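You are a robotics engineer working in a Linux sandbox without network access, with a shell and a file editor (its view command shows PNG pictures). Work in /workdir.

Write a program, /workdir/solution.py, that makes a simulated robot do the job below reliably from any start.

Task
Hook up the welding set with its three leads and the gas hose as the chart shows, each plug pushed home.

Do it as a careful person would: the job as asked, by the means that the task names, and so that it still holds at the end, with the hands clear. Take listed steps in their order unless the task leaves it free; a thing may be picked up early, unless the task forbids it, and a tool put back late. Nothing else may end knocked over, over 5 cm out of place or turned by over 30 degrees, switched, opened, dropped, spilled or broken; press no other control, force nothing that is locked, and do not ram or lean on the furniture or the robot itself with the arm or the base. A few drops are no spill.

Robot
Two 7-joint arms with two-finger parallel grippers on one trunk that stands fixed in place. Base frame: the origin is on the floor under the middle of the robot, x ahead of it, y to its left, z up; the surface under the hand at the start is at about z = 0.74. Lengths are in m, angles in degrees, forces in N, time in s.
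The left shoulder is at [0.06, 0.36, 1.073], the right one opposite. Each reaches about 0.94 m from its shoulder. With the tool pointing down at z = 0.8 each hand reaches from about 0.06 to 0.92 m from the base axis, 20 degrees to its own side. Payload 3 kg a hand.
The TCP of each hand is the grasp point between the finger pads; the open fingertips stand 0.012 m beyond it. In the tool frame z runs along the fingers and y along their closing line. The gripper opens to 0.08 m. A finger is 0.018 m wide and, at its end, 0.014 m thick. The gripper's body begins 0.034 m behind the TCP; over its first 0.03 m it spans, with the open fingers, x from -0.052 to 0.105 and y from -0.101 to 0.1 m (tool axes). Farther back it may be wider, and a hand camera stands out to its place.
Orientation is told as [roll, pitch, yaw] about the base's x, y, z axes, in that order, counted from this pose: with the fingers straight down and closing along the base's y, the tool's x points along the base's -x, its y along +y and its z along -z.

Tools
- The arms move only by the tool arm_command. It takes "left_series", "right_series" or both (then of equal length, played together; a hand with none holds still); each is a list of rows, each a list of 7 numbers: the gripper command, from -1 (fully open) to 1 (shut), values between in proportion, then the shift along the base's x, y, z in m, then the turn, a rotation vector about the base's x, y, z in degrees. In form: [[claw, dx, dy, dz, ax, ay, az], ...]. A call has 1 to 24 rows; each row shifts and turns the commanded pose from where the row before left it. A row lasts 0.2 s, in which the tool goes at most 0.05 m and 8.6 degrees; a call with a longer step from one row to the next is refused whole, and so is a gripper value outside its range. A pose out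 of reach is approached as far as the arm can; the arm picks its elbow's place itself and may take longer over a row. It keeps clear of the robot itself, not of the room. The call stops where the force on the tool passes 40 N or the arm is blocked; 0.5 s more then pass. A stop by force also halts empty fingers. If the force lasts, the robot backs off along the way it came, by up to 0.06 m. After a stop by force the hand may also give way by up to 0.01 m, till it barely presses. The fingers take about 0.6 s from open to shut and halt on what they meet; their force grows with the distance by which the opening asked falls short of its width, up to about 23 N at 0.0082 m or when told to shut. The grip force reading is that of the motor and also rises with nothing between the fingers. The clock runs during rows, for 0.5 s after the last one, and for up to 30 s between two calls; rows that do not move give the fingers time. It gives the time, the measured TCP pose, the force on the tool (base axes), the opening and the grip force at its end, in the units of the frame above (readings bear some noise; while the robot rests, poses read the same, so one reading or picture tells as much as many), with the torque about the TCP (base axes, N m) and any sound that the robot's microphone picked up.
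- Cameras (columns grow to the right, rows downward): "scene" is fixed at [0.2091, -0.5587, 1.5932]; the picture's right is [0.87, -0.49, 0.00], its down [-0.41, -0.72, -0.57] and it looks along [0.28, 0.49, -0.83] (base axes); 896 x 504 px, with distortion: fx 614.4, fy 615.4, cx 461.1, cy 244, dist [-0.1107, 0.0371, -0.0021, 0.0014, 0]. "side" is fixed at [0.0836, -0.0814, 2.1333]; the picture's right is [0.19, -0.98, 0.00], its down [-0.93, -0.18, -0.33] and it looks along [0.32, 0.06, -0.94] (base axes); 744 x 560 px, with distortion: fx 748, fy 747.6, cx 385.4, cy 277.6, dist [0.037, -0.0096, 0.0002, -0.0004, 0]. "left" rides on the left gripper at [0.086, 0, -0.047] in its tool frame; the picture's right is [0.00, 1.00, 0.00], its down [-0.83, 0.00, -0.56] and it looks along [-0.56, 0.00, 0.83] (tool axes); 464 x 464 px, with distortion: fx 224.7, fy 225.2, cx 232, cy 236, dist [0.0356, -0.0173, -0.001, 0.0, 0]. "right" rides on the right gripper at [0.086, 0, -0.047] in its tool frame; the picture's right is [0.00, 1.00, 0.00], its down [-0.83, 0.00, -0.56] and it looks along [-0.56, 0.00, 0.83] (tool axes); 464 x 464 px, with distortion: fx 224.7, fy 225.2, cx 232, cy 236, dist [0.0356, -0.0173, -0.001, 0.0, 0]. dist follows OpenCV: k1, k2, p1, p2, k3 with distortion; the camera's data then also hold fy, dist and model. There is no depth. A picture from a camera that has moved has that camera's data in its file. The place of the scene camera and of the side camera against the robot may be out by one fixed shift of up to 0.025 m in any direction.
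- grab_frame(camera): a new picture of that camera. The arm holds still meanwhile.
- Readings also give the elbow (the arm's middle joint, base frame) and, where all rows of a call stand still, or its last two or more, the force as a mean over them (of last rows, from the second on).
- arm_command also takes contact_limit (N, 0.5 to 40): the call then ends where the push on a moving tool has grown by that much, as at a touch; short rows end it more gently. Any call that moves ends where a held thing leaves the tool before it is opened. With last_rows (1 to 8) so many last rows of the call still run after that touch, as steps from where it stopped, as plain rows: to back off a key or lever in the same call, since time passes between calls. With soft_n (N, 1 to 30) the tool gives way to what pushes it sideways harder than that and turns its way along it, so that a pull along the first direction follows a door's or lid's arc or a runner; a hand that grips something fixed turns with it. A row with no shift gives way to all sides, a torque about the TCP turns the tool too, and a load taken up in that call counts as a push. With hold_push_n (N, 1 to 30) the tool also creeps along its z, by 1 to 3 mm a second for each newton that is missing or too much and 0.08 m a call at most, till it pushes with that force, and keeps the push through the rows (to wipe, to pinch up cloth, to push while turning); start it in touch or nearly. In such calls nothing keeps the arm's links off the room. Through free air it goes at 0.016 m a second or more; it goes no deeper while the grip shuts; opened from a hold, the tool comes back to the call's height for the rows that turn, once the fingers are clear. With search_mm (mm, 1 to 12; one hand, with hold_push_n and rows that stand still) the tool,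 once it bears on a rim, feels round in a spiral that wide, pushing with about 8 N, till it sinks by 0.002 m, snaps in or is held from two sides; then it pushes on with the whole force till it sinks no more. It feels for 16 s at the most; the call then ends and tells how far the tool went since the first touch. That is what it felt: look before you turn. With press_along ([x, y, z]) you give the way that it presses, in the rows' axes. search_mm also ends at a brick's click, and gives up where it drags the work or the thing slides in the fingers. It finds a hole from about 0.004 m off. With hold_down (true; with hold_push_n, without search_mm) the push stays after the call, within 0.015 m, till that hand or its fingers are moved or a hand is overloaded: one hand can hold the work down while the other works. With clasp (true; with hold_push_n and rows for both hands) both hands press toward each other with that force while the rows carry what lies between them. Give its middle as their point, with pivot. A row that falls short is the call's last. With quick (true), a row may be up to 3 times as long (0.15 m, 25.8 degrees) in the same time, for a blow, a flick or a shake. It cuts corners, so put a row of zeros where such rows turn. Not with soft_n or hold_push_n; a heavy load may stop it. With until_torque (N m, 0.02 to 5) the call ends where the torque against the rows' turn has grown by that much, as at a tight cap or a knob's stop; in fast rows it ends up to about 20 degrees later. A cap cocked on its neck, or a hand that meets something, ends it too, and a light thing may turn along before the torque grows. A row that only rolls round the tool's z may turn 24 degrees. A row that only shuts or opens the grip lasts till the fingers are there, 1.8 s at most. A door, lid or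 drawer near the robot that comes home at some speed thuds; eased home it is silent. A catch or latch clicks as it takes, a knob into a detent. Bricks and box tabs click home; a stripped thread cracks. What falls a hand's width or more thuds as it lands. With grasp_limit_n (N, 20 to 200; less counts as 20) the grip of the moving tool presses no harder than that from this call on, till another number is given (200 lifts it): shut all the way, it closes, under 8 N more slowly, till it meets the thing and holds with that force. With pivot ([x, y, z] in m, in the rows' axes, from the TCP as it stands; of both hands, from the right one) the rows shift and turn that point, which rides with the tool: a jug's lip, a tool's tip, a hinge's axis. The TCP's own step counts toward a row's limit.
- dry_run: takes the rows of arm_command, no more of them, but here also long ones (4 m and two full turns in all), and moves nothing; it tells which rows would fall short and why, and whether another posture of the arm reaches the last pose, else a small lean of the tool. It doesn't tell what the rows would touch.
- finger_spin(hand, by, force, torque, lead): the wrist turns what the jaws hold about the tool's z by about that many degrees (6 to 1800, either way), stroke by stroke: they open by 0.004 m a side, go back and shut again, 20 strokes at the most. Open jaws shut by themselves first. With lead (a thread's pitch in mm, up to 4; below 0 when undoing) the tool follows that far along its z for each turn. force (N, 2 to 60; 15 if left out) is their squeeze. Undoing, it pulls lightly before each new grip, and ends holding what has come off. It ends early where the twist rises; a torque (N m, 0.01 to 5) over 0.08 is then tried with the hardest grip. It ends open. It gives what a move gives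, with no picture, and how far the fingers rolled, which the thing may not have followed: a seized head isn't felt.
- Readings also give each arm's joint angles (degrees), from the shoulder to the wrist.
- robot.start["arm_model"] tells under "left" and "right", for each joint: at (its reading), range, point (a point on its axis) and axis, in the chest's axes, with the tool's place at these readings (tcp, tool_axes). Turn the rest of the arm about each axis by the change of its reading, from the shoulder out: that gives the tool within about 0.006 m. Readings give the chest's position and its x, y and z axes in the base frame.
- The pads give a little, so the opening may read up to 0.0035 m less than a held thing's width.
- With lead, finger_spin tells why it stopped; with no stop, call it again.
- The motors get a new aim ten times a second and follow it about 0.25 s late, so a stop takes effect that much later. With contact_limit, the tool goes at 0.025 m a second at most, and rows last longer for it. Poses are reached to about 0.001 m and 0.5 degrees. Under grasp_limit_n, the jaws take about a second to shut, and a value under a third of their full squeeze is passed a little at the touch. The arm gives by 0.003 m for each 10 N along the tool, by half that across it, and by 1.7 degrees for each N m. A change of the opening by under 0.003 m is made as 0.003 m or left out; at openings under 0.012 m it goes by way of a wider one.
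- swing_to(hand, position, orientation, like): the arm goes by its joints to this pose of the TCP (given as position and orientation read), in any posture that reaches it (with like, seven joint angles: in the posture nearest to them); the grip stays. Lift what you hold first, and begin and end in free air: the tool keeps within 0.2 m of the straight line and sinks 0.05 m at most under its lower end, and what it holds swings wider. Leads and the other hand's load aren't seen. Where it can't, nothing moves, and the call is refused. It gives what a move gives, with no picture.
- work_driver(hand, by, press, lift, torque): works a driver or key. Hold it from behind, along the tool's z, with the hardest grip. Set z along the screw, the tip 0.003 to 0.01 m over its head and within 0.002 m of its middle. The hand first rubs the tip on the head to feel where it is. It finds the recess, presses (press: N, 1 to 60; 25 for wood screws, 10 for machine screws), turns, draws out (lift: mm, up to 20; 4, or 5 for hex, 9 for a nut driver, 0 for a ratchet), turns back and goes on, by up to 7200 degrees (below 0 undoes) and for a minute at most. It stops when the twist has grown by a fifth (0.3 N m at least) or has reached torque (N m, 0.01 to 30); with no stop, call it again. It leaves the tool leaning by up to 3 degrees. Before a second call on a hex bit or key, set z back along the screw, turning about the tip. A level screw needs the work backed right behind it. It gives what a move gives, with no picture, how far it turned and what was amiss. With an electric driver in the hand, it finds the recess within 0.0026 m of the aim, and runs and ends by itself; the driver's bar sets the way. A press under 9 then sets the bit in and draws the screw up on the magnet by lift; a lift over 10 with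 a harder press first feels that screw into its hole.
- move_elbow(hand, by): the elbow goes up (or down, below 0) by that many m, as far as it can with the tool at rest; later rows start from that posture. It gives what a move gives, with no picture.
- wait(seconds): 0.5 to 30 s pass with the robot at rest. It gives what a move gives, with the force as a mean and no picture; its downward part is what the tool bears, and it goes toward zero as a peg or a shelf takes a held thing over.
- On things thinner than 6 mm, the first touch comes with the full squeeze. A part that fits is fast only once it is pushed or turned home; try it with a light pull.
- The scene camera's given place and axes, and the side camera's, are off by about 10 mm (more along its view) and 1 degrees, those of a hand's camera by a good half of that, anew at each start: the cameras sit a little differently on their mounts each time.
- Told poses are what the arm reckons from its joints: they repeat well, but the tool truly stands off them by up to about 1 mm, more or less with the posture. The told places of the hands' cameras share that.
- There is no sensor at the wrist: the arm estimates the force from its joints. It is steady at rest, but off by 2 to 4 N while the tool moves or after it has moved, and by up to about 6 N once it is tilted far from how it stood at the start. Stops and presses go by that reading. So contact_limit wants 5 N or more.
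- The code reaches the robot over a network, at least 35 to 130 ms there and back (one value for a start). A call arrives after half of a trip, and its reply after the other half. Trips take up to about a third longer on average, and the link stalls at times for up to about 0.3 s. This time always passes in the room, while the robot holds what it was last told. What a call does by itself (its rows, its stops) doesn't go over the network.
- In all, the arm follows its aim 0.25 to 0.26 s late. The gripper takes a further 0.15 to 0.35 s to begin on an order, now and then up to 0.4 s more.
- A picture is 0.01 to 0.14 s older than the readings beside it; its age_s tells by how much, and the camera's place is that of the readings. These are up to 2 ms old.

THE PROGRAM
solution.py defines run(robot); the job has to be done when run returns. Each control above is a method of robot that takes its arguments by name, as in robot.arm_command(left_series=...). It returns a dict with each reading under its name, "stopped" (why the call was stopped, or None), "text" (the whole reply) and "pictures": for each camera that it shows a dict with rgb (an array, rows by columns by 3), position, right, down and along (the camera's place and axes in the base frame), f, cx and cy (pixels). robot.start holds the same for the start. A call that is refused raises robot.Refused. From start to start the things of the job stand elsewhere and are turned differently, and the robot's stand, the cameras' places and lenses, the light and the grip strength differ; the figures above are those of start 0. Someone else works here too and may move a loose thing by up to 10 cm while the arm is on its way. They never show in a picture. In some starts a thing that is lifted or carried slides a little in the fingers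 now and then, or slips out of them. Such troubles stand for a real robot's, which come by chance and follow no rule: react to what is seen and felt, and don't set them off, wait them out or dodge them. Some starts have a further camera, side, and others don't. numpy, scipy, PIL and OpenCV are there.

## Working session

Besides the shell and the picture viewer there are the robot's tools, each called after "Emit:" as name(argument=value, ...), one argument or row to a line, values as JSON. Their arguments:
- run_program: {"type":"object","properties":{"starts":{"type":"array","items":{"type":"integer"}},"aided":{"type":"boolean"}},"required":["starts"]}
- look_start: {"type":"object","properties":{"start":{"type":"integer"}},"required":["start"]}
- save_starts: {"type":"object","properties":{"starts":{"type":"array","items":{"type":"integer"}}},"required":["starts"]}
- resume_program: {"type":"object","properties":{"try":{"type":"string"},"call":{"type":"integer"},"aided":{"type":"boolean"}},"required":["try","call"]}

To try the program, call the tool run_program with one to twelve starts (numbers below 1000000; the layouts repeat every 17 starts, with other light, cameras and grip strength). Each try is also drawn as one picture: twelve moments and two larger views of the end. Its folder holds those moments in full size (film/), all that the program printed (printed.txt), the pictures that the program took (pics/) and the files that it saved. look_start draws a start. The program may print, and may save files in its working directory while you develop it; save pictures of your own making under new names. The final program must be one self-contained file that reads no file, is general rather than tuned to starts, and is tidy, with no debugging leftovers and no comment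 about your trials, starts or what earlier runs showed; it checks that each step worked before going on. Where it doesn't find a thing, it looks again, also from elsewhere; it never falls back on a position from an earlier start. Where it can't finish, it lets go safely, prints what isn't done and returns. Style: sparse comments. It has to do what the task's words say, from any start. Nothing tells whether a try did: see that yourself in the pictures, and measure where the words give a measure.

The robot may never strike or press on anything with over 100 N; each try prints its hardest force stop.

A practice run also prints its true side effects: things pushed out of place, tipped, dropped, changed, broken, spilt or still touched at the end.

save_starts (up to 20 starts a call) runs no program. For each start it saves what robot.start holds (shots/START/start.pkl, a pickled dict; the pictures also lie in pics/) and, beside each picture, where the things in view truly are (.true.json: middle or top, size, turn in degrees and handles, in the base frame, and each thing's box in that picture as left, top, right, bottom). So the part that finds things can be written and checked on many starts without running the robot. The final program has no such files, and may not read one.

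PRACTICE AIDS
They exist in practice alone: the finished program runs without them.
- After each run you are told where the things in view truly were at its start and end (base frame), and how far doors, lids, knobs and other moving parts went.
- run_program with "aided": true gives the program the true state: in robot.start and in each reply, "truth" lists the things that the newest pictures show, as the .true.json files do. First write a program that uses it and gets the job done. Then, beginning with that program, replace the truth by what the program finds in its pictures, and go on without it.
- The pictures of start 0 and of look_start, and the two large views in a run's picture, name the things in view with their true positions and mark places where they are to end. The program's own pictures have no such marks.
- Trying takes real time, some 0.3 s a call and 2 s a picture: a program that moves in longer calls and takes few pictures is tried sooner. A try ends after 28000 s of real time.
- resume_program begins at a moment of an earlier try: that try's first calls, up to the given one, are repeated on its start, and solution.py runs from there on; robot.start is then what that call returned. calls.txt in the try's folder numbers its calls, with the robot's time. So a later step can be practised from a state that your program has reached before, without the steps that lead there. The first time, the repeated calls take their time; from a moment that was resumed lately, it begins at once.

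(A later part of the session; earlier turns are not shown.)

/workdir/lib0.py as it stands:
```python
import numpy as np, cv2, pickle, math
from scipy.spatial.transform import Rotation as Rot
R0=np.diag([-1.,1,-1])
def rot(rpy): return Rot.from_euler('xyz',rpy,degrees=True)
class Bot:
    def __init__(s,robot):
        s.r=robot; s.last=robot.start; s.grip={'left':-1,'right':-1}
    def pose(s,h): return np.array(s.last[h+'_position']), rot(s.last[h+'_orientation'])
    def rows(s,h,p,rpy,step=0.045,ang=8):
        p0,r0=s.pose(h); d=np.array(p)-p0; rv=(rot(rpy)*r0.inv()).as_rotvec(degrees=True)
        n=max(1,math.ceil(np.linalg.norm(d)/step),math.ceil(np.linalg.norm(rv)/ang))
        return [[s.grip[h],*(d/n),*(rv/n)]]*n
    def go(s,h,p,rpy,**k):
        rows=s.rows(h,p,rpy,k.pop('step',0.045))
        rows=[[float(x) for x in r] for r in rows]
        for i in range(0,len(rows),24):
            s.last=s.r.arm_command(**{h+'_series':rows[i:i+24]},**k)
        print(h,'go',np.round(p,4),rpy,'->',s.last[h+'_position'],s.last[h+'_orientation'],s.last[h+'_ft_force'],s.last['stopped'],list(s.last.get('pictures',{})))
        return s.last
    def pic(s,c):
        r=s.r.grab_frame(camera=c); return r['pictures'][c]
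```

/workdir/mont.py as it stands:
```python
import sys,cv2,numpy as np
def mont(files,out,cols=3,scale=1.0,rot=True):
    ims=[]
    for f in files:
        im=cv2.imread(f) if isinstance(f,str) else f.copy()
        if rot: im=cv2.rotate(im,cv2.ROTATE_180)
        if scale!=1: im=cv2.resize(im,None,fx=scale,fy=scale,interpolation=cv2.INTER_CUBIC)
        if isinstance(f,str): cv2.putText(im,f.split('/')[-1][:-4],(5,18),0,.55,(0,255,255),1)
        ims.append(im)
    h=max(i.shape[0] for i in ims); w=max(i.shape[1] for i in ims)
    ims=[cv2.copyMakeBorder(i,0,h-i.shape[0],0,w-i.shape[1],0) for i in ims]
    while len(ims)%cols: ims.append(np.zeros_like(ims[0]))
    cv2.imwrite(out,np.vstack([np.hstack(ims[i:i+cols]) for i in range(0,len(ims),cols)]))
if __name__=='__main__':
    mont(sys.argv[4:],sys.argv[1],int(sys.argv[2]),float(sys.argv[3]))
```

View /workdir/v/a.png

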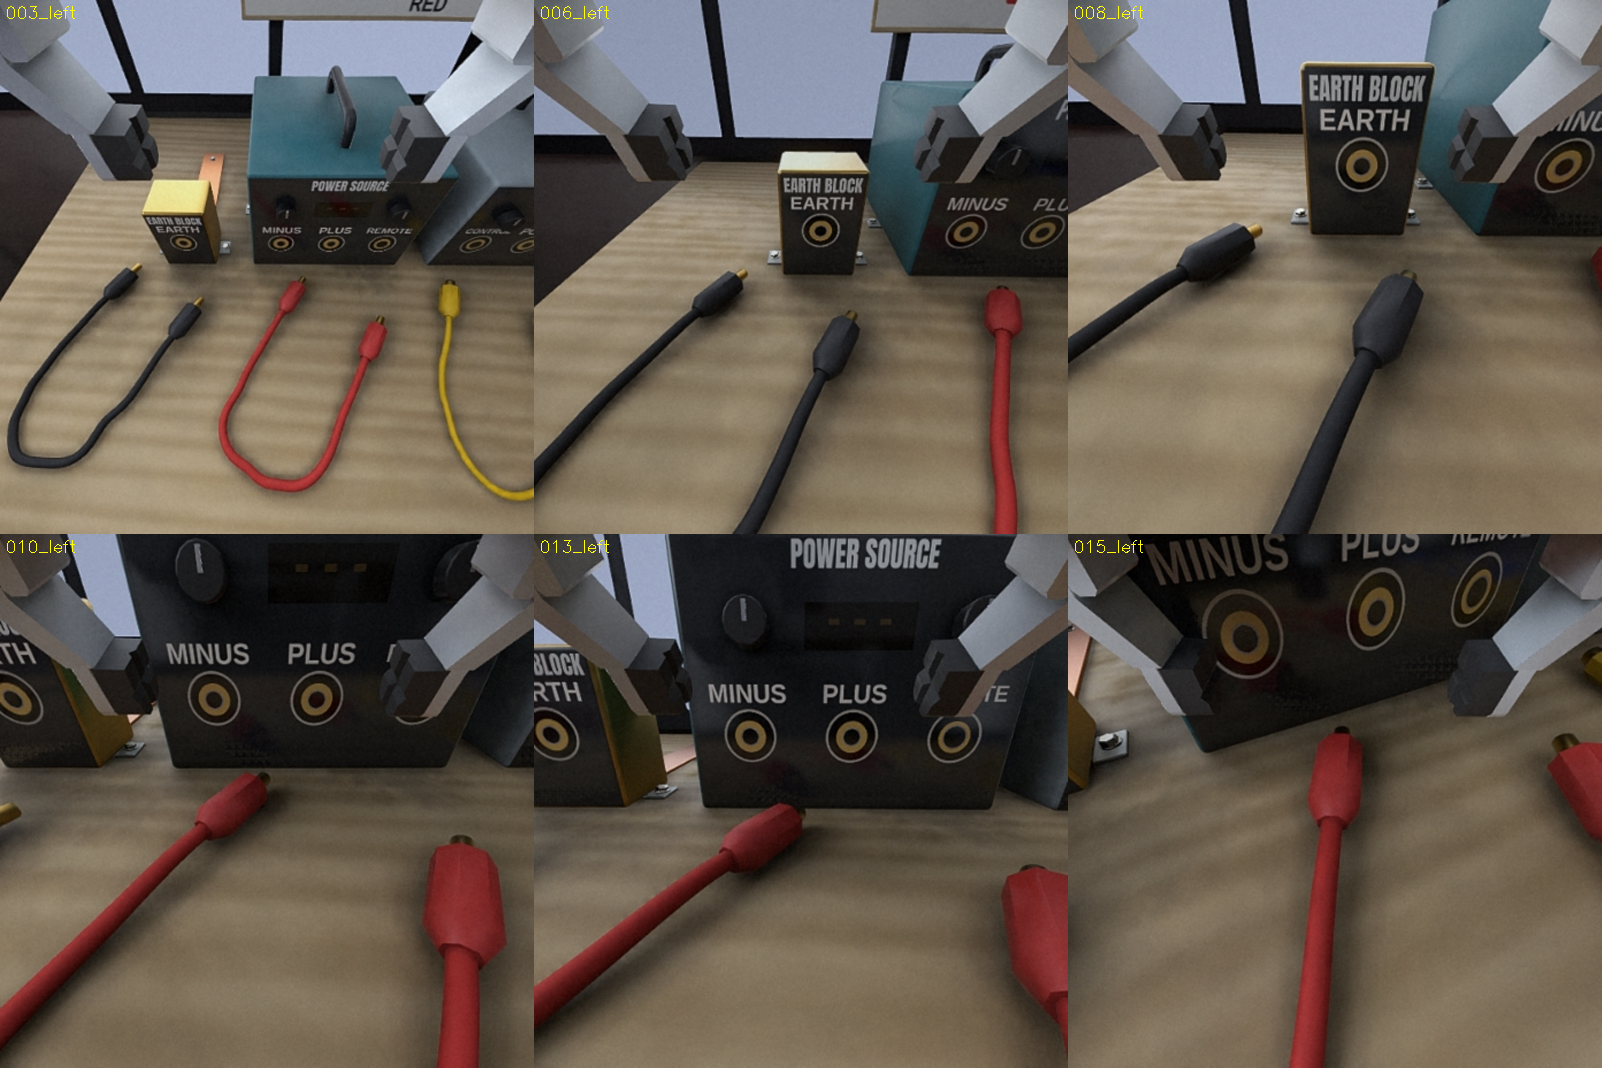

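View /workdir/v/b.png

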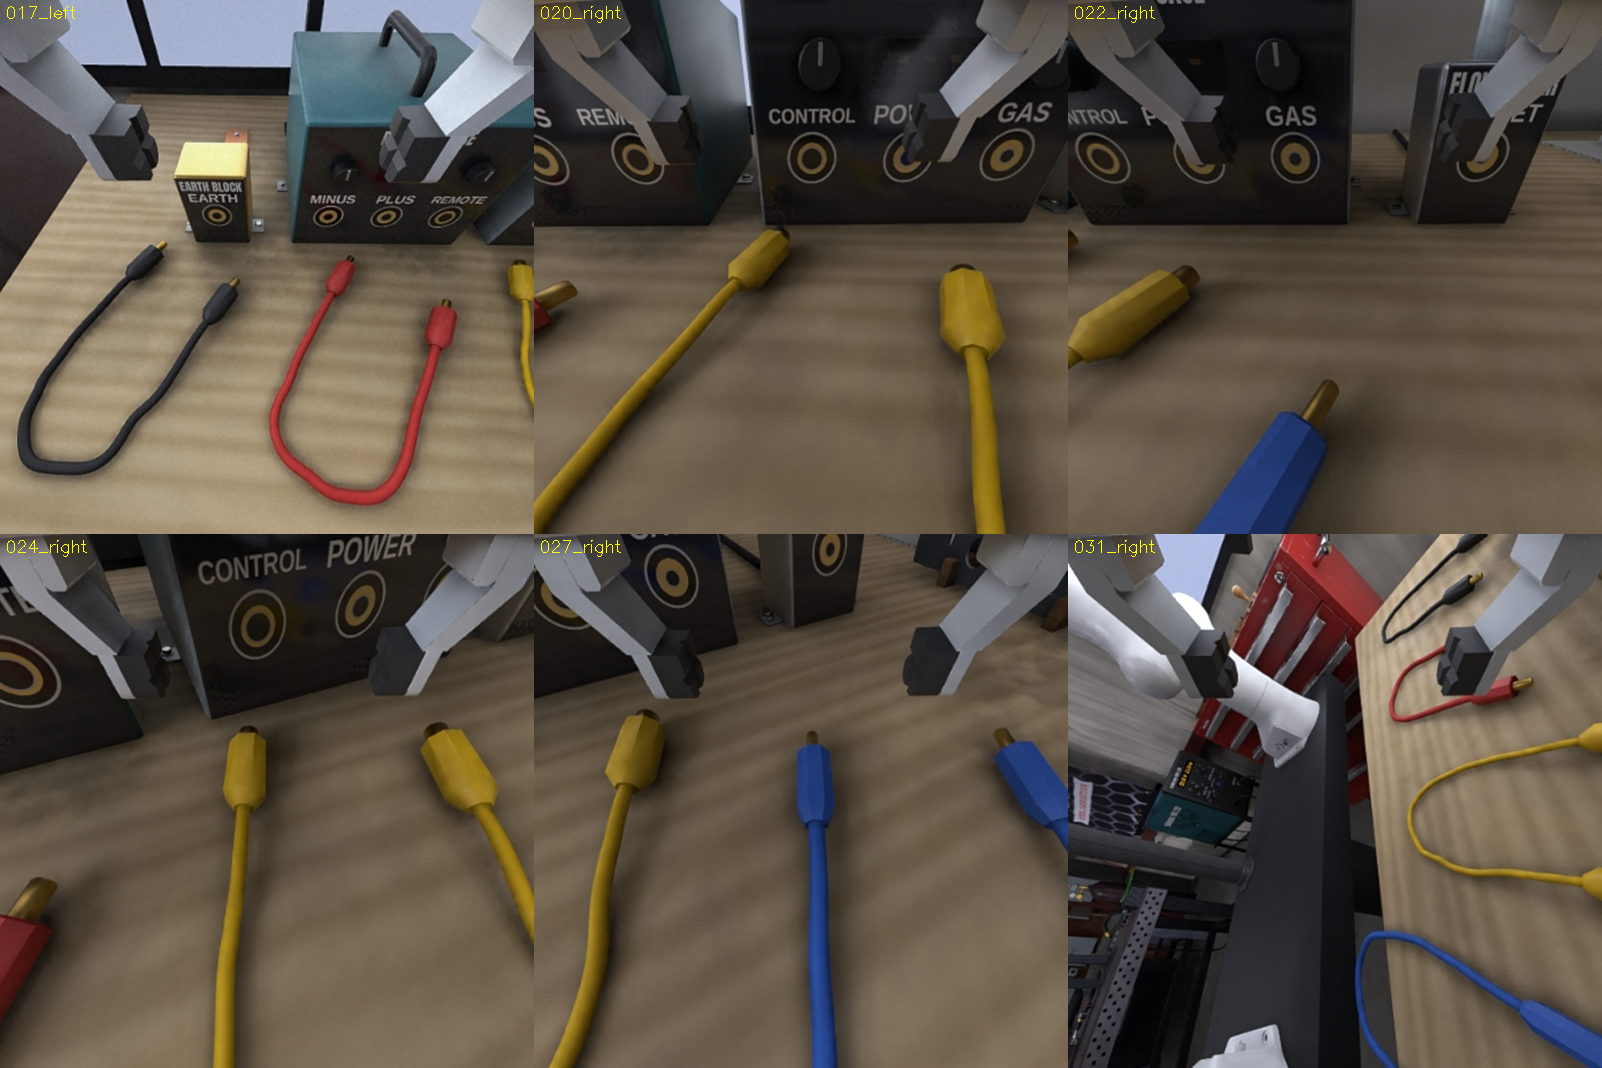

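```bash
cd /workdir; cat > cam.py <<'EOF'
import json,cv2,numpy as np
class Cam:
    def __init__(s,d,rgb=None):
        s.p=np.array(d['position'],float); s.R=np.array([d['right'],d['down'],d['along']],float).T
        u,_,vt=np.linalg.svd(s.R); s.R=u@vt
        s.K=np.array([[d['f'],0,d['cx']],[0,d.get('fy',d['f']),d['cy']],[0,0,1.]]); s.D=np.array(d.get('dist',[0]*5),float); s.rgb=rgb
    def proj(s,P):
        P=np.asarray(P,float); q=(P.reshape(-1,3)-s.p)@s.R
        uv,_=cv2.projectPoints(q,np.zeros(3),np.zeros(3),s.K,s.D); return uv.reshape(P.shape[:-1]+(2,))
    def ray(s,uv):
        uv=np.asarray(uv,float); n=cv2.undistortPoints(uv.reshape(-1,1,2),s.K,s.D).reshape(-1,2)
        d=np.c_[n,np.ones(len(n))]@s.R.T; d/=np.linalg.norm(d,axis=1)[:,None]; return d.reshape(uv.shape[:-1]+(3,))
    def hit(s,uv,axis,val):
        d=s.ray(uv); t=(val-s.p[axis])/d[...,axis]; return s.p+d*t[...,None]
def load(f):
    return Cam(json.load(open(f+'.json')),cv2.imread(f+'.png')[:,:,::-1])
def tri(obs):
    A=np.zeros((3,3));b=np.zeros(3)
    for c,uv in obs:
        d=c.ray(uv); M=np.eye(3)-np.outer(d,d); A+=M;b+=M@c.p
    P=np.linalg.solve(A,b); return P,[np.round(c.proj(P)-uv,1).tolist() for c,uv in obs]
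EOF
python3 -c "
from cam import *
P='runs/002_start0/pics/'
pos={'003_left':(0,0),'006_left':(1,0),'008_left':(2,0),'010_left':(0,1),'013_left':(1,1),'015_left':(2,1),'017_left':(0,0),'020_right':(1,0),'022_right':(2,0),'024_right':(0,1),'027_right':(1,1)}
C={k:load(P+k) for k in pos}
def o(k,x,y): return C[k],np.array([463-(x-534*pos[k][0])/1.15,463-(y-534*pos[k][1])/1.15])
np.set_printoptions(precision=4,suppress=True)
print('earth',tri([o('003_left',183,242),o('006_left',820,230),o('008_left',1361,164),o('017_left',217,215),o('010_left',13,698)]))
print('minus',tri([o('003_left',281,243),o('006_left',965,231),o('008_left',1568,165),o('017_left',327,216),o('010_left',214,699),o('013_left',750,736),o('015_left',1244,635)]))
print('plus',tri([o('003_left',331,243),o('017_left',387,216),o('010_left',316,699),o('013_left',852,736),o('015_left',1376,609)]))
print('remote',tri([o('003_left',380,243),o('017_left',446,216),o('013_left',953,736),o('015_left',1477,590)]))
print('control',tri([o('020_right',812,158),o('022_right',1103,158),o('024_right',258,624)]))
print('gas',tri([o('020_right',1006,158),o('022_right',1296,158),o('027_right',672,578)]))
print('outlet',tri([o('022_right',1483,158),o('027_right',829,550)]))
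print('knob L face',tri([o('003_left',285,213),o('010_left',197,567),o('013_left',743,617),o('017_left',344,173),o('006_left',1012,162)]))
print('knob wc face',tri([o('020_right',820,61),o('022_right',1279,61)]))
xf=0.582
for n,k,x,y in [('ps bl','010_left',172,767),('ps br','010_left',449,767),('ps tl','003_left',248,180),('ps tr','003_left',421,180),('ring l','013_left',724,736),('ring r','013_left',776,736),('brass l','013_left',734,736),('brass r','013_left',766,736),('e tl','008_left',1301,66),('e tr','008_left',1435,66),('e bl','008_left',1311,235),('wc bl','020_right',764,224),('wc br','020_right',1027,222),('knob1','020_right',820,61),('fm bl','022_right',1421,222),('fm br','022_right',1508,222),('fm tl','022_right',1445,65)]:
    c,uv=o(k,x,y); print(n,c.hit(uv,0,xf))
"
```

```text
earth (array([0.5683, 0.2524, 0.7902]), [[-0.2, -0.3], [-0.0, 1.1], [0.1, -0.0], [0.4, -0.5], [-1.0, -0.3]])
minus (array([0.5671, 0.1303, 0.7902]), [[1.1, -0.2], [-0.4, 1.1], [4.1, 0.6], [0.2, -0.7], [0.2, 0.2], [0.4, 3.8], [-9.9, -6.0]])
plus (array([0.5696, 0.0659, 0.7893]), [[0.6, 0.8], [2.2, 0.2], [-1.3, 0.5], [-0.7, 3.0], [-4.4, -5.5]])
remote (array([0.5693, 0.0024, 0.7892]), [[-0.7, 0.7], [2.8, -0.1], [-2.3, 3.2], [-0.9, -4.1]])
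control (array([ 0.5791, -0.108 ,  0.7898]), [[-1.0, -1.3], [0.8, 0.9], [1.0, 0.5]])
gas (array([ 0.5798, -0.2341,  0.789 ]), [[-0.3, -1.4], [-0.8, -1.8], [2.6, 3.8]])
outlet (array([ 0.5707, -0.3506,  0.7911]), [[0.8, -2.5], [-0.2, 2.7]])
knob L face (array([0.56  , 0.1277, 0.8494]), [[-0.0, -0.8], [-3.1, -1.4], [-0.7, 3.1], [0.1, -2.7], [3.6, 3.2]])
knob wc face (array([ 1.0898, -0.1411,  0.8533]), [[0.0, -0.5], [0.1, 0.5]])
ps bl [0.582  0.1728 0.7336]
ps br [ 0.582  -0.0458  0.7321]
ps tl [0.582  0.1662 0.8755]
ps tr [ 0.582  -0.0097  0.8746]
ring l [0.582  0.1507 0.7854]
ring r [0.582  0.1154 0.7855]
brass l [0.582  0.1439 0.7854]
brass r [0.582  0.1222 0.7855]
e tl [0.582  0.2872 0.8378]
e tr [0.582  0.2141 0.8379]
e bl [0.582  0.2869 0.732 ]
wc bl [ 0.582  -0.0714  0.741 ]
wc br [ 0.582  -0.2725  0.7427]
knob1 [ 0.582  -0.1102  0.8403]
fm bl [ 0.582  -0.3258  0.7431]
fm br [ 0.582  -0.3915  0.7433]
fm tl [ 0.582  -0.3192  0.8386]
```

```bash
cd /workdir; cat lib0.py > solution.py; cat >> solution.py <<'EOF'
def run(robot):
    b=Bot(robot)
    b.go('left',[0.45,0.2,1.05],[0,0,0])
    b.go('right',[0.45,-0.2,1.1],[0,0,0])
    b.go('right',[0.45,-0.08,1.1],[0,-56,90]); b.pic('right')
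    b.go('left',[0.45,0.10,1.02],[0,0,0]); b.pic('right')
    b.go('left',[0.45,0.10,1.02],[0,0,90]); b.pic('right')
    b.grip['left']=1
    b.go('left',[0.45,0.10,1.02],[0,0,90]); b.pic('right'); b.pic('left'); print(b.last['text'])
    b.grip['left']=-0.5
    b.go('left',[0.45,0.10,1.02],[0,0,90]); b.pic('right'); b.pic('left'); print(b.last['left_opening'])
    b.grip['left']=0.25
    b.go('left',[0.45,0.10,1.02],[0,0,90]); b.pic('right'); b.pic('left'); print(b.last['left_opening'])
    b.go('right',[0.45,-0.3,1.1],[0,0,0])
    b.go('left',[0.45,0.13,0.95],[0,0,0])
    for y,pitch in [(0.13,0),(0.13,-15),(0.13,-25),(0.066,-15),(0.002,-15),(0.066,0)]:
        b.go('left',[0.48,y,0.79],[0,pitch,0])
        b.go('left',[0.57,y,0.79],[0,pitch,0],contact_limit=6,step=0.01)
        print(b.last['left_ft_torque'])
        b.go('left',[0.48,y,0.79],[0,pitch,0])
    b.go('left',[0.40,0.0,0.79],[0,-25,0])
    b.go('left',[0.40,0.0,0.73],[0,-25,0],contact_limit=6,step=0.01)
    b.go('left',[0.40,0.0,0.79],[0,0,0])
    b.go('left',[0.40,0.0,0.73],[0,0,0],contact_limit=6,step=0.01)
    b.go('left',[0.40,0.0,0.85],[0,0,0])
EOF
```

```text
(no output)
```

Emit:
run_program(
  starts=[0],
)

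```text
start 0: the program ran to its end; ended at 61 s after 42 calls; force stops 0; side effects: none; picture: runs/003_start0/film.png
truly, at the start (base frame, m): black lead middle [0.421, 0.343, 0.746]; black plug middle [0.544, 0.336, 0.75], turned -119.0 degrees; black plug middle [0.494, 0.245, 0.75], turned -119.0 degrees; red lead middle [0.404, 0.129, 0.746]; red plug middle [0.525, 0.116, 0.75], turned -121.0 degrees; red plug middle [0.471, 0.027, 0.75], turned -121.0 degrees; yellow lead middle [0.399, -0.083, 0.745]; yellow plug middle [0.521, -0.078, 0.75], turned -113.0 degrees; yellow plug middle [0.48, -0.173, 0.75], turned -113.0 degrees; blue hose middle [0.296, -0.233, 0.745]; blue plug middle [0.419, -0.244, 0.748], turned -120.0 degrees; blue plug middle [0.367, -0.334, 0.748], turned -120.0 degrees; long rib middle [0.52, -0.524, 0.769], turned 0.0 degrees
truly, at the end (base frame, m): black lead middle [0.421, 0.343, 0.746]; black plug middle [0.544, 0.336, 0.75], turned -119.0 degrees; black plug middle [0.494, 0.245, 0.75], turned -119.0 degrees; red lead middle [0.404, 0.129, 0.746]; red plug middle [0.525, 0.116, 0.75], turned -121.0 degrees; red plug middle [0.471, 0.027, 0.75], turned -121.0 degrees; yellow lead middle [0.399, -0.083, 0.745]; yellow plug middle [0.52, -0.077, 0.75], turned -112.0 degrees; yellow plug middle [0.48, -0.173, 0.75], turned -113.0 degrees; blue hose middle [0.296, -0.233, 0.745]; blue plug middle [0.419, -0.244, 0.748], turned -120.0 degrees; blue plug middle [0.367, -0.334, 0.748], turned -120.0 degrees; long rib middle [0.52, -0.524, 0.769], turned 0.0 degrees; long apron middle [0.52, -0.558, 0.769], turned 0.0 degrees; long rib middle [0.52, -0.592, 0.769], turned 0.0 degrees
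08]
left go [0.48 0.13 0.79] [0, -25, 0] -> [0.4809, 0.1308, 0.7899] [0.0, -25.0, 0.3] [-0.4, 0.8, -1.9] None []
left go [0.48  0.066 0.79 ] [0, -15, 0] -> [0.4791, 0.0652, 0.7904] [0.5, -15.1, 0.0] [-1.8, 2.0, -1.2] None []
left go [0.57  0.066 0.79 ] [0, -15, 0] -> [0.5363, 0.0655, 0.7897] [-0.2, -14.9, 0.1] [-2.7, 1.0, -1.8] stopped in row 8 (left hand): the force on the tool changed by as much as was asked; the commanded pose now lies on the row's line, as far along as the tool got []
[0.14, -0.11, -0.01]
left go [0.48  0.066 0.79 ] [0, -15, 0] -> [0.4806, 0.0672, 0.7905] [-0.2, -14.9, 0.1] [-0.2, 0.8, -0.4] None []
left go [0.48  0.002 0.79 ] [0, -15, 0] -> [0.4794, 0.0018, 0.7895] [0.4, -14.9, -0.4] [-0.3, -0.1, -1.4] None []
left go [0.57  0.002 0.79 ] [0, -15, 0] -> [0.5248, 0.0009, 0.7911] [0.1, -15.4, -0.1] [-2.2, 2.1, -0.5] stopped in row 6 (left hand): the force on the tool changed by as much as was asked; the commanded pose now lies on the row's line, as far along as the tool got []
[-0.06, 0.05, 0.01]
left go [0.48  0.002 0.79 ] [0, -15, 0] -> [0.4793, 0.0024, 0.7892] [-0.1, -14.8, -0.1] [-1.4, 0.2, -3.3] None []
left go [0.48  0.066 0.79 ] [0, 0, 0] -> [0.4802, 0.0653, 0.7899] [0.1, -0.1, 0.2] [-0.8, -0.7, -0.3] None []
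left go [0.57  0.066 0.79 ] [0, 0, 0] -> [0.5232, 0.0662, 0.7899] [0.1, -0.3, 0.2] [-0.6, -1.2, -1.8] stopped in row 5 (left hand): the force on the tool changed by as much as was asked; the commanded pose now lies on the row's line, as far along as the tool got []
[0.02, 0.2, -0.12]
left go [0.48  0.066 0.79 ] [0, 0, 0] -> [0.4797, 0.0667, 0.7902] [-0.2, 0.1, -0.1] [-1.6, -0.2, -2.2] None []
left go [0.4  0.   0.79] [0, -25, 0] -> [0.4004, -0.0005, 0.7909] [-0.2, -24.7, 0.3] [-1.6, -1.3, -0.6] None []
left go [0.4  0.   0.73] [0, -25, 0] -> [0.4, 0.0003, 0.7584] [-0.1, -24.7, 0.2] [-3.1, -0.8, -1.0] stopped in row 5 (left hand): the force on the tool changed by as much as was asked; the commanded pose now lies on the row's line, as far along as the tool got []
left go [0.4  0.   0.79] [0, 0, 0] -> [0.4, -0.0002, 0.7906] [0.3, -0.4, -0.6] [-1.1, -0.7, -0.8] None []
left go [0.4  0.   0.73] [0, 0, 0] -> [0.4004, -0.0014, 0.7579] [-0.3, -0.1, 0.0] [0.7, 0.6, 2.2] stopped in row 5 (left hand): the force on the tool changed by as much as was asked; the commanded pose now lies on the row's line, as far along as the tool got []
left go [0.4  0.   0.85] [0, 0, 0] -> [0.3993, 0.0014, 0.8493] [0.0, 0.2, 0.0] [-1.4, 0.8, -0.7] None []
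```

```bash
cd /workdir; R=runs/003_start0; grep "go \[0.57" $R/printed.txt | cut -c1-130; ls $R/pics | grep png | tr '\n' ' '; P=$R/pics; python3 mont.py v/a.png 3 1.15 $(ls $P/*_right.png | sed -n 2,5p) $(ls $P/*_left.png | sed -n '2p;4p')
```

```text
left go [0.57 0.13 0.79] [0, 0, 0] -> [0.5112, 0.13, 0.7896] [0.4, -0.4, -0.1] [-0.2, 0.2, -0.4] stopped in row 5 (left hand): the
left go [0.57 0.13 0.79] [0, -15, 0] -> [0.5246, 0.1305, 0.7905] [0.1, -15.0, -0.2] [-4.0, 0.3, -1.6] stopped in row 6 (left hand)
left go [0.57 0.13 0.79] [0, -25, 0] -> [0.535, 0.1298, 0.7895] [0.1, -25.0, -0.3] [-3.1, 0.4, -0.9] stopped in row 7 (left hand):
left go [0.57  0.066 0.79 ] [0, -15, 0] -> [0.5363, 0.0655, 0.7897] [-0.2, -14.9, 0.1] [-2.7, 1.0, -1.8] stopped in row 8 (left ha
left go [0.57  0.002 0.79 ] [0, -15, 0] -> [0.5248, 0.0009, 0.7911] [0.1, -15.4, -0.1] [-2.2, 2.1, -0.5] stopped in row 6 (left ha
left go [0.57  0.066 0.79 ] [0, 0, 0] -> [0.5232, 0.0662, 0.7899] [0.1, -0.3, 0.2] [-0.6, -1.2, -1.8] stopped in row 5 (left hand)
000_left.png 000_right.png 000_scene.png 000_side.png 005_right.png 007_right.png 009_right.png 012_right.png 013_left.png 015_right.png 016_left.png 018_right.png 019_left.png 
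```

View /workdir/v/a.png

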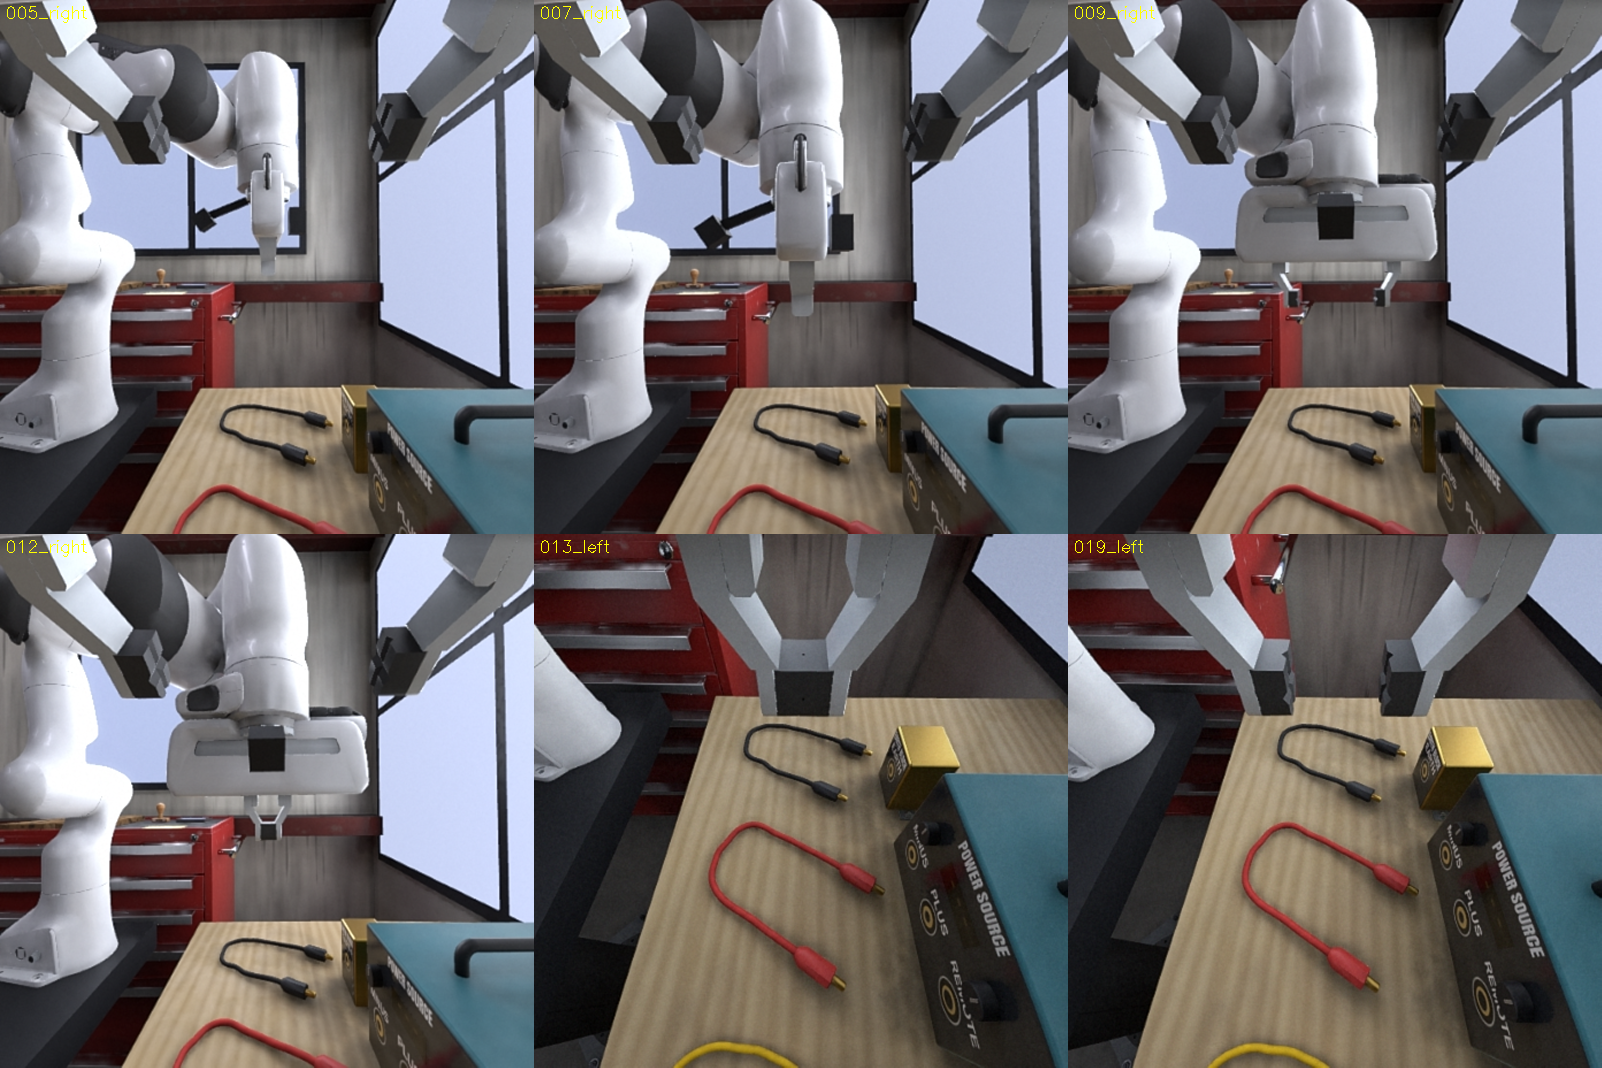

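```bash
cd /workdir; python3 -c "
import json,glob
S=set()
for f in glob.glob('shots/*/pics/*.true.json'):
    for t in json.load(open(f))['things']:
        if 'plug' in t['name']: S.add((t['name'],tuple(t['size'])))
print(S)
"
cat lib0.py > solution.py; cat >> solution.py <<'EOF'
def run(robot):
    b=Bot(robot)
    b.go('left',[0.45,0.2,1.05],[0,0,0])
    b.go('right',[0.45,-0.2,1.1],[0,0,0])
    b.go('right',[0.45,-0.08,1.1],[0,-56,90]); 
    b.go('left',[0.45,0.10,1.02],[0,0,0]);
    b.go('left',[0.45,0.08,0.99],[0,0,-90]); b.pic('right')
    b.go('left',[0.45,0.08,0.99],[0,0,-45]); b.pic('right')
    b.go('left',[0.45,0.3,1.0],[0,0,0])
    b.go('right',[0.45,-0.3,1.1],[0,0,0])
    for h,p,yaw in [('left',[0.494,0.245],-29),('left',[0.471,0.027],-31),('right',[0.48,-0.173],-23),('right',[0.367,-0.334],-30)]:
        u=np.array([math.cos(math.radians(yaw)),math.sin(math.radians(yaw))])
        q=np.array(p)+0.03*u
        b.go(h,[*q,1.0],[0,34,yaw]); b.pic(h)
        q=np.array(p)-0.02*u
        b.go(h,[*q,1.0],[0,0,yaw])
        b.go(h,[*q,0.785],[0,0,yaw],contact_limit=10); b.pic(h)
        b.go(h,[*q,1.0],[0,0,yaw])
        b.go(h,[0.4,0.3 if h=='left' else -0.3,1.05],[0,0,0])
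    b.go('right',[0.367,-0.334,1.0],[0,0,60])
    b.go('right',[0.367,-0.334,0.80],[0,0,60],contact_limit=10); b.pic('right')
    b.go('right',[0.40,-0.27,0.80],[0,0,60],contact_limit=10); b.pic('right')
    b.go('right',[0.40,-0.27,1.0],[0,0,60])
    b.go('right',[0.45,-0.16,1.0],[0,0,67])
    b.go('right',[0.45,-0.16,0.93],[0,0,67],contact_limit=10); b.pic('right')
EOF
```

```text
{('red plug', (0.02, 0.02, 0.056)), ('blue plug', (0.017, 0.017, 0.058)), ('yellow plug', (0.019, 0.019, 0.053)), ('black plug', (0.02, 0.02, 0.056))}
```

Emit:
run_program(
  starts=[0],
)

```text
start 0: the program ran to its end; ended at 107 s after 47 calls; force stops 0; side effects: none; picture: runs/004_start0/film.png
truly, at the start (base frame, m): black lead middle [0.421, 0.343, 0.746]; black plug middle [0.544, 0.336, 0.75], turned -119.0 degrees; black plug middle [0.494, 0.245, 0.75], turned -119.0 degrees; red lead middle [0.404, 0.129, 0.746]; red plug middle [0.525, 0.116, 0.75], turned -121.0 degrees; red plug middle [0.471, 0.027, 0.75], turned -121.0 degrees; yellow lead middle [0.399, -0.083, 0.745]; yellow plug middle [0.521, -0.078, 0.75], turned -113.0 degrees; yellow plug middle [0.48, -0.173, 0.75], turned -113.0 degrees; blue hose middle [0.296, -0.233, 0.745]; blue plug middle [0.419, -0.244, 0.748], turned -120.0 degrees; blue plug middle [0.367, -0.334, 0.748], turned -120.0 degrees; long rib middle [0.52, -0.524, 0.769], turned 0.0 degrees
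truly, at the end (base frame, m): black lead middle [0.421, 0.343, 0.746]; black plug middle [0.544, 0.336, 0.75], turned -119.0 degrees; black plug middle [0.494, 0.245, 0.75], turned -119.0 degrees; red lead middle [0.404, 0.129, 0.746]; red plug middle [0.525, 0.116, 0.75], turned -121.0 degrees; red plug middle [0.471, 0.027, 0.75], turned -121.0 degrees; yellow lead middle [0.399, -0.083, 0.745]; yellow plug middle [0.521, -0.078, 0.75], turned -113.0 degrees; yellow plug middle [0.48, -0.173, 0.75], turned -113.0 degrees; blue hose middle [0.296, -0.233, 0.745]; blue plug middle [0.419, -0.244, 0.748], turned -120.0 degrees; blue plug middle [0.367, -0.334, 0.748], turned -120.0 degrees; long rib middle [0.52, -0.524, 0.769], turned 0.0 degrees; long apron middle [0.52, -0.558, 0.769], turned 0.0 degrees
0, 0, 0] -> [0.4, 0.2994, 1.0497] [0.0, -0.1, 0.0] [-1.4, 0.0, -2.0] None []
left go [0.4967 0.0115 1.    ] [0, 34, -31] -> [0.4967, 0.0115, 1.0013] [0.0, 34.2, -30.7] [-0.5, -0.8, 0.3] None []
left go [0.4539 0.0373 1.    ] [0, 0, -31] -> [0.454, 0.0379, 0.9985] [0.2, 0.0, -30.9] [-0.9, 0.9, -0.7] None []
left go [0.4539 0.0373 0.785 ] [0, 0, -31] -> [0.4543, 0.0375, 0.7856] [-0.3, 0.1, -31.0] [-1.1, 0.3, -0.9] None []
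left go [0.4539 0.0373 1.    ] [0, 0, -31] -> [0.4531, 0.0376, 0.9997] [0.2, -0.3, -31.5] [-0.1, -1.4, 0.2] None []
left go [0.4  0.3  1.05] [0, 0, 0] -> [0.3995, 0.3, 1.0498] [-0.3, 0.0, 0.1] [0.0, -2.3, -1.6] None []
right go [ 0.5076 -0.1847  1.    ] [0, 34, -23] -> [0.5074, -0.1839, 1.0004] [-0.3, 34.2, -23.2] [1.0, 0.8, 1.0] None []
right go [ 0.4616 -0.1652  1.    ] [0, 0, -23] -> [0.4614, -0.1664, 0.9995] [0.6, -0.2, -23.0] [1.4, 0.5, -0.1] None []
right go [ 0.4616 -0.1652  0.785 ] [0, 0, -23] -> [0.4618, -0.1653, 0.7846] [-0.5, 0.1, -22.9] [-0.6, -0.2, -0.1] None []
right go [ 0.4616 -0.1652  1.    ] [0, 0, -23] -> [0.4615, -0.165, 1.0] [0.2, 0.0, -22.9] [-1.6, -0.8, -0.6] None []
right go [ 0.4  -0.3   1.05] [0, 0, 0] -> [0.3997, -0.2995, 1.05] [0.1, -0.2, -0.1] [-1.1, -0.5, -2.6] None []
right go [ 0.393 -0.349  1.   ] [0, 34, -30] -> [0.3935, -0.3497, 1.0007] [-0.4, 34.3, -30.1] [1.0, -0.5, 0.1] None []
right go [ 0.3497 -0.324   1.    ] [0, 0, -30] -> [0.3497, -0.3245, 0.9993] [-0.1, -0.2, -30.0] [0.1, 0.5, -1.2] None []
right go [ 0.3497 -0.324   0.785 ] [0, 0, -30] -> [0.3496, -0.3234, 0.7855] [0.4, 0.0, -30.0] [-1.9, -0.1, 0.1] None []
right go [ 0.3497 -0.324   1.    ] [0, 0, -30] -> [0.3486, -0.3247, 0.9993] [0.1, 0.0, -30.0] [-1.9, -0.8, -1.0] None []
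right go [ 0.4  -0.3   1.05] [0, 0, 0] -> [0.401, -0.2999, 1.0506] [-0.1, 0.3, 0.0] [0.4, -1.3, -2.2] None []
right go [ 0.367 -0.334  1.   ] [0, 0, 60] -> [0.3663, -0.3335, 1.0] [0.0, -0.2, 60.3] [-0.8, 0.9, -0.1] None []
right go [ 0.367 -0.334  0.8  ] [0, 0, 60] -> [0.3662, -0.3341, 0.8006] [0.0, -0.1, 60.0] [-1.2, -0.4, -0.9] None []
right go [ 0.4  -0.27  0.8 ] [0, 0, 60] -> [0.4002, -0.2704, 0.8001] [0.0, -0.1, 60.0] [0.6, -1.0, -2.2] None []
right go [ 0.4  -0.27  1.  ] [0, 0, 60] -> [0.4003, -0.27, 0.9995] [-0.1, 0.2, 59.5] [0.2, -1.7, 0.5] None []
right go [ 0.45 -0.16  1.  ] [0, 0, 67] -> [0.4499, -0.159, 1.0003] [0.1, 0.0, 67.1] [0.6, 0.6, 0.1] None []
right go [ 0.45 -0.16  0.93] [0, 0, 67] -> [0.4504, -0.1605, 0.9303] [0.0, -0.1, 67.1] [-2.4, 0.8, -1.5] None []
```

```bash
cd /workdir; R=runs/004_start0; ls $R/pics | grep png | tr '\n' ' '; P=$R/pics; F=($(ls $P/*.png | sed -n '5,$p')); python3 mont.py v/a.png 3 1.15 ${F[0]} ${F[1]} ${F[10]} ${F[11]} ${F[12]} ${F[5]}
```

```text
000_left.png 000_right.png 000_scene.png 000_side.png 007_right.png 010_right.png 015_left.png 019_left.png 024_left.png 028_left.png 033_right.png 037_right.png 042_right.png 046_right.png 053_right.png 055_right.png 060_right.png 
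```

View /workdir/v/a.png

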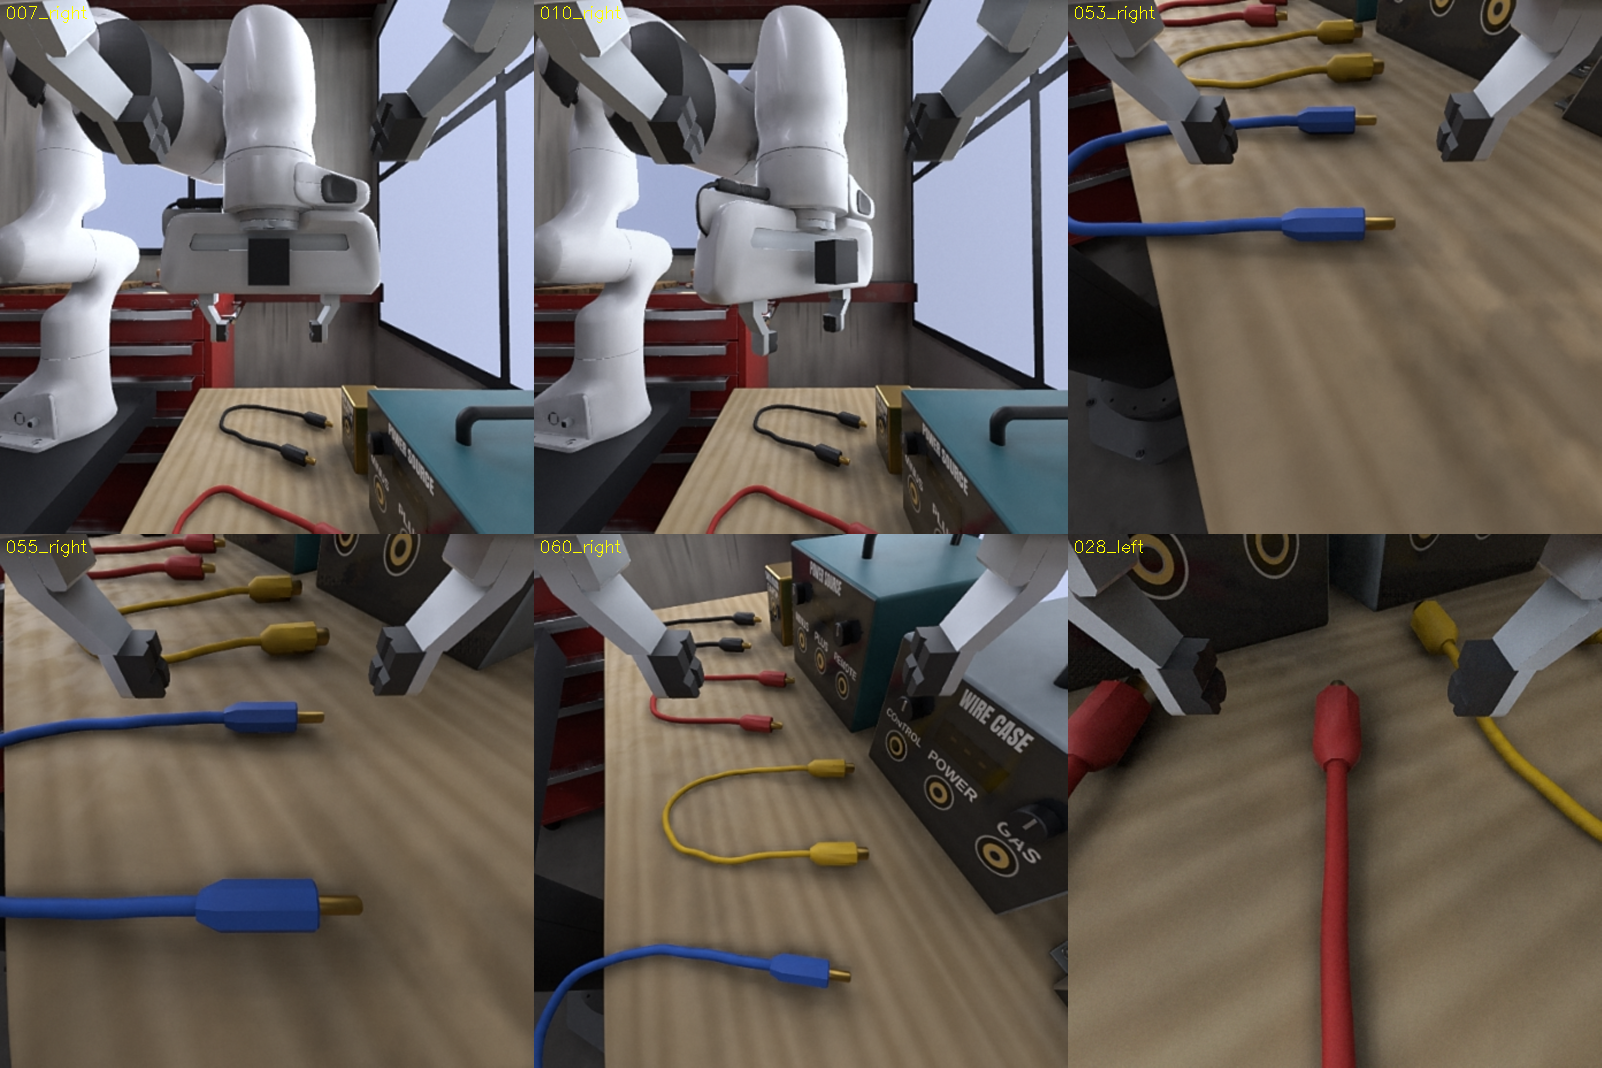

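```bash
cd /workdir
python3 -c "
from cam import *
from mont import mont
P='runs/002_start0/pics/'
ims=[]
for k,x,y0,y1 in [('013_left',0.57,0.17,-0.03),('020_right',0.579,-0.07,-0.27),('008_left',0.57,0.30,0.10),('022_right',0.579,-0.2,-0.4),('003_left',0.57,0.28,-0.02)]:
    c=load(P+k); ys=np.linspace(y0,y1,800); zs=0.79+np.arange(100,-100,-1)*(y0-y1)/800
    G=np.stack(np.broadcast_arrays(x,ys[None],zs[:,None]),-1); uv=c.proj(G).astype(np.float32)
    ims.append(cv2.remap(c.rgb[:,:,::-1].copy(),uv[...,0],uv[...,1],cv2.INTER_CUBIC))
mont(ims,'v/a.png',2,1,False)
"
```

```text
(no output)
```

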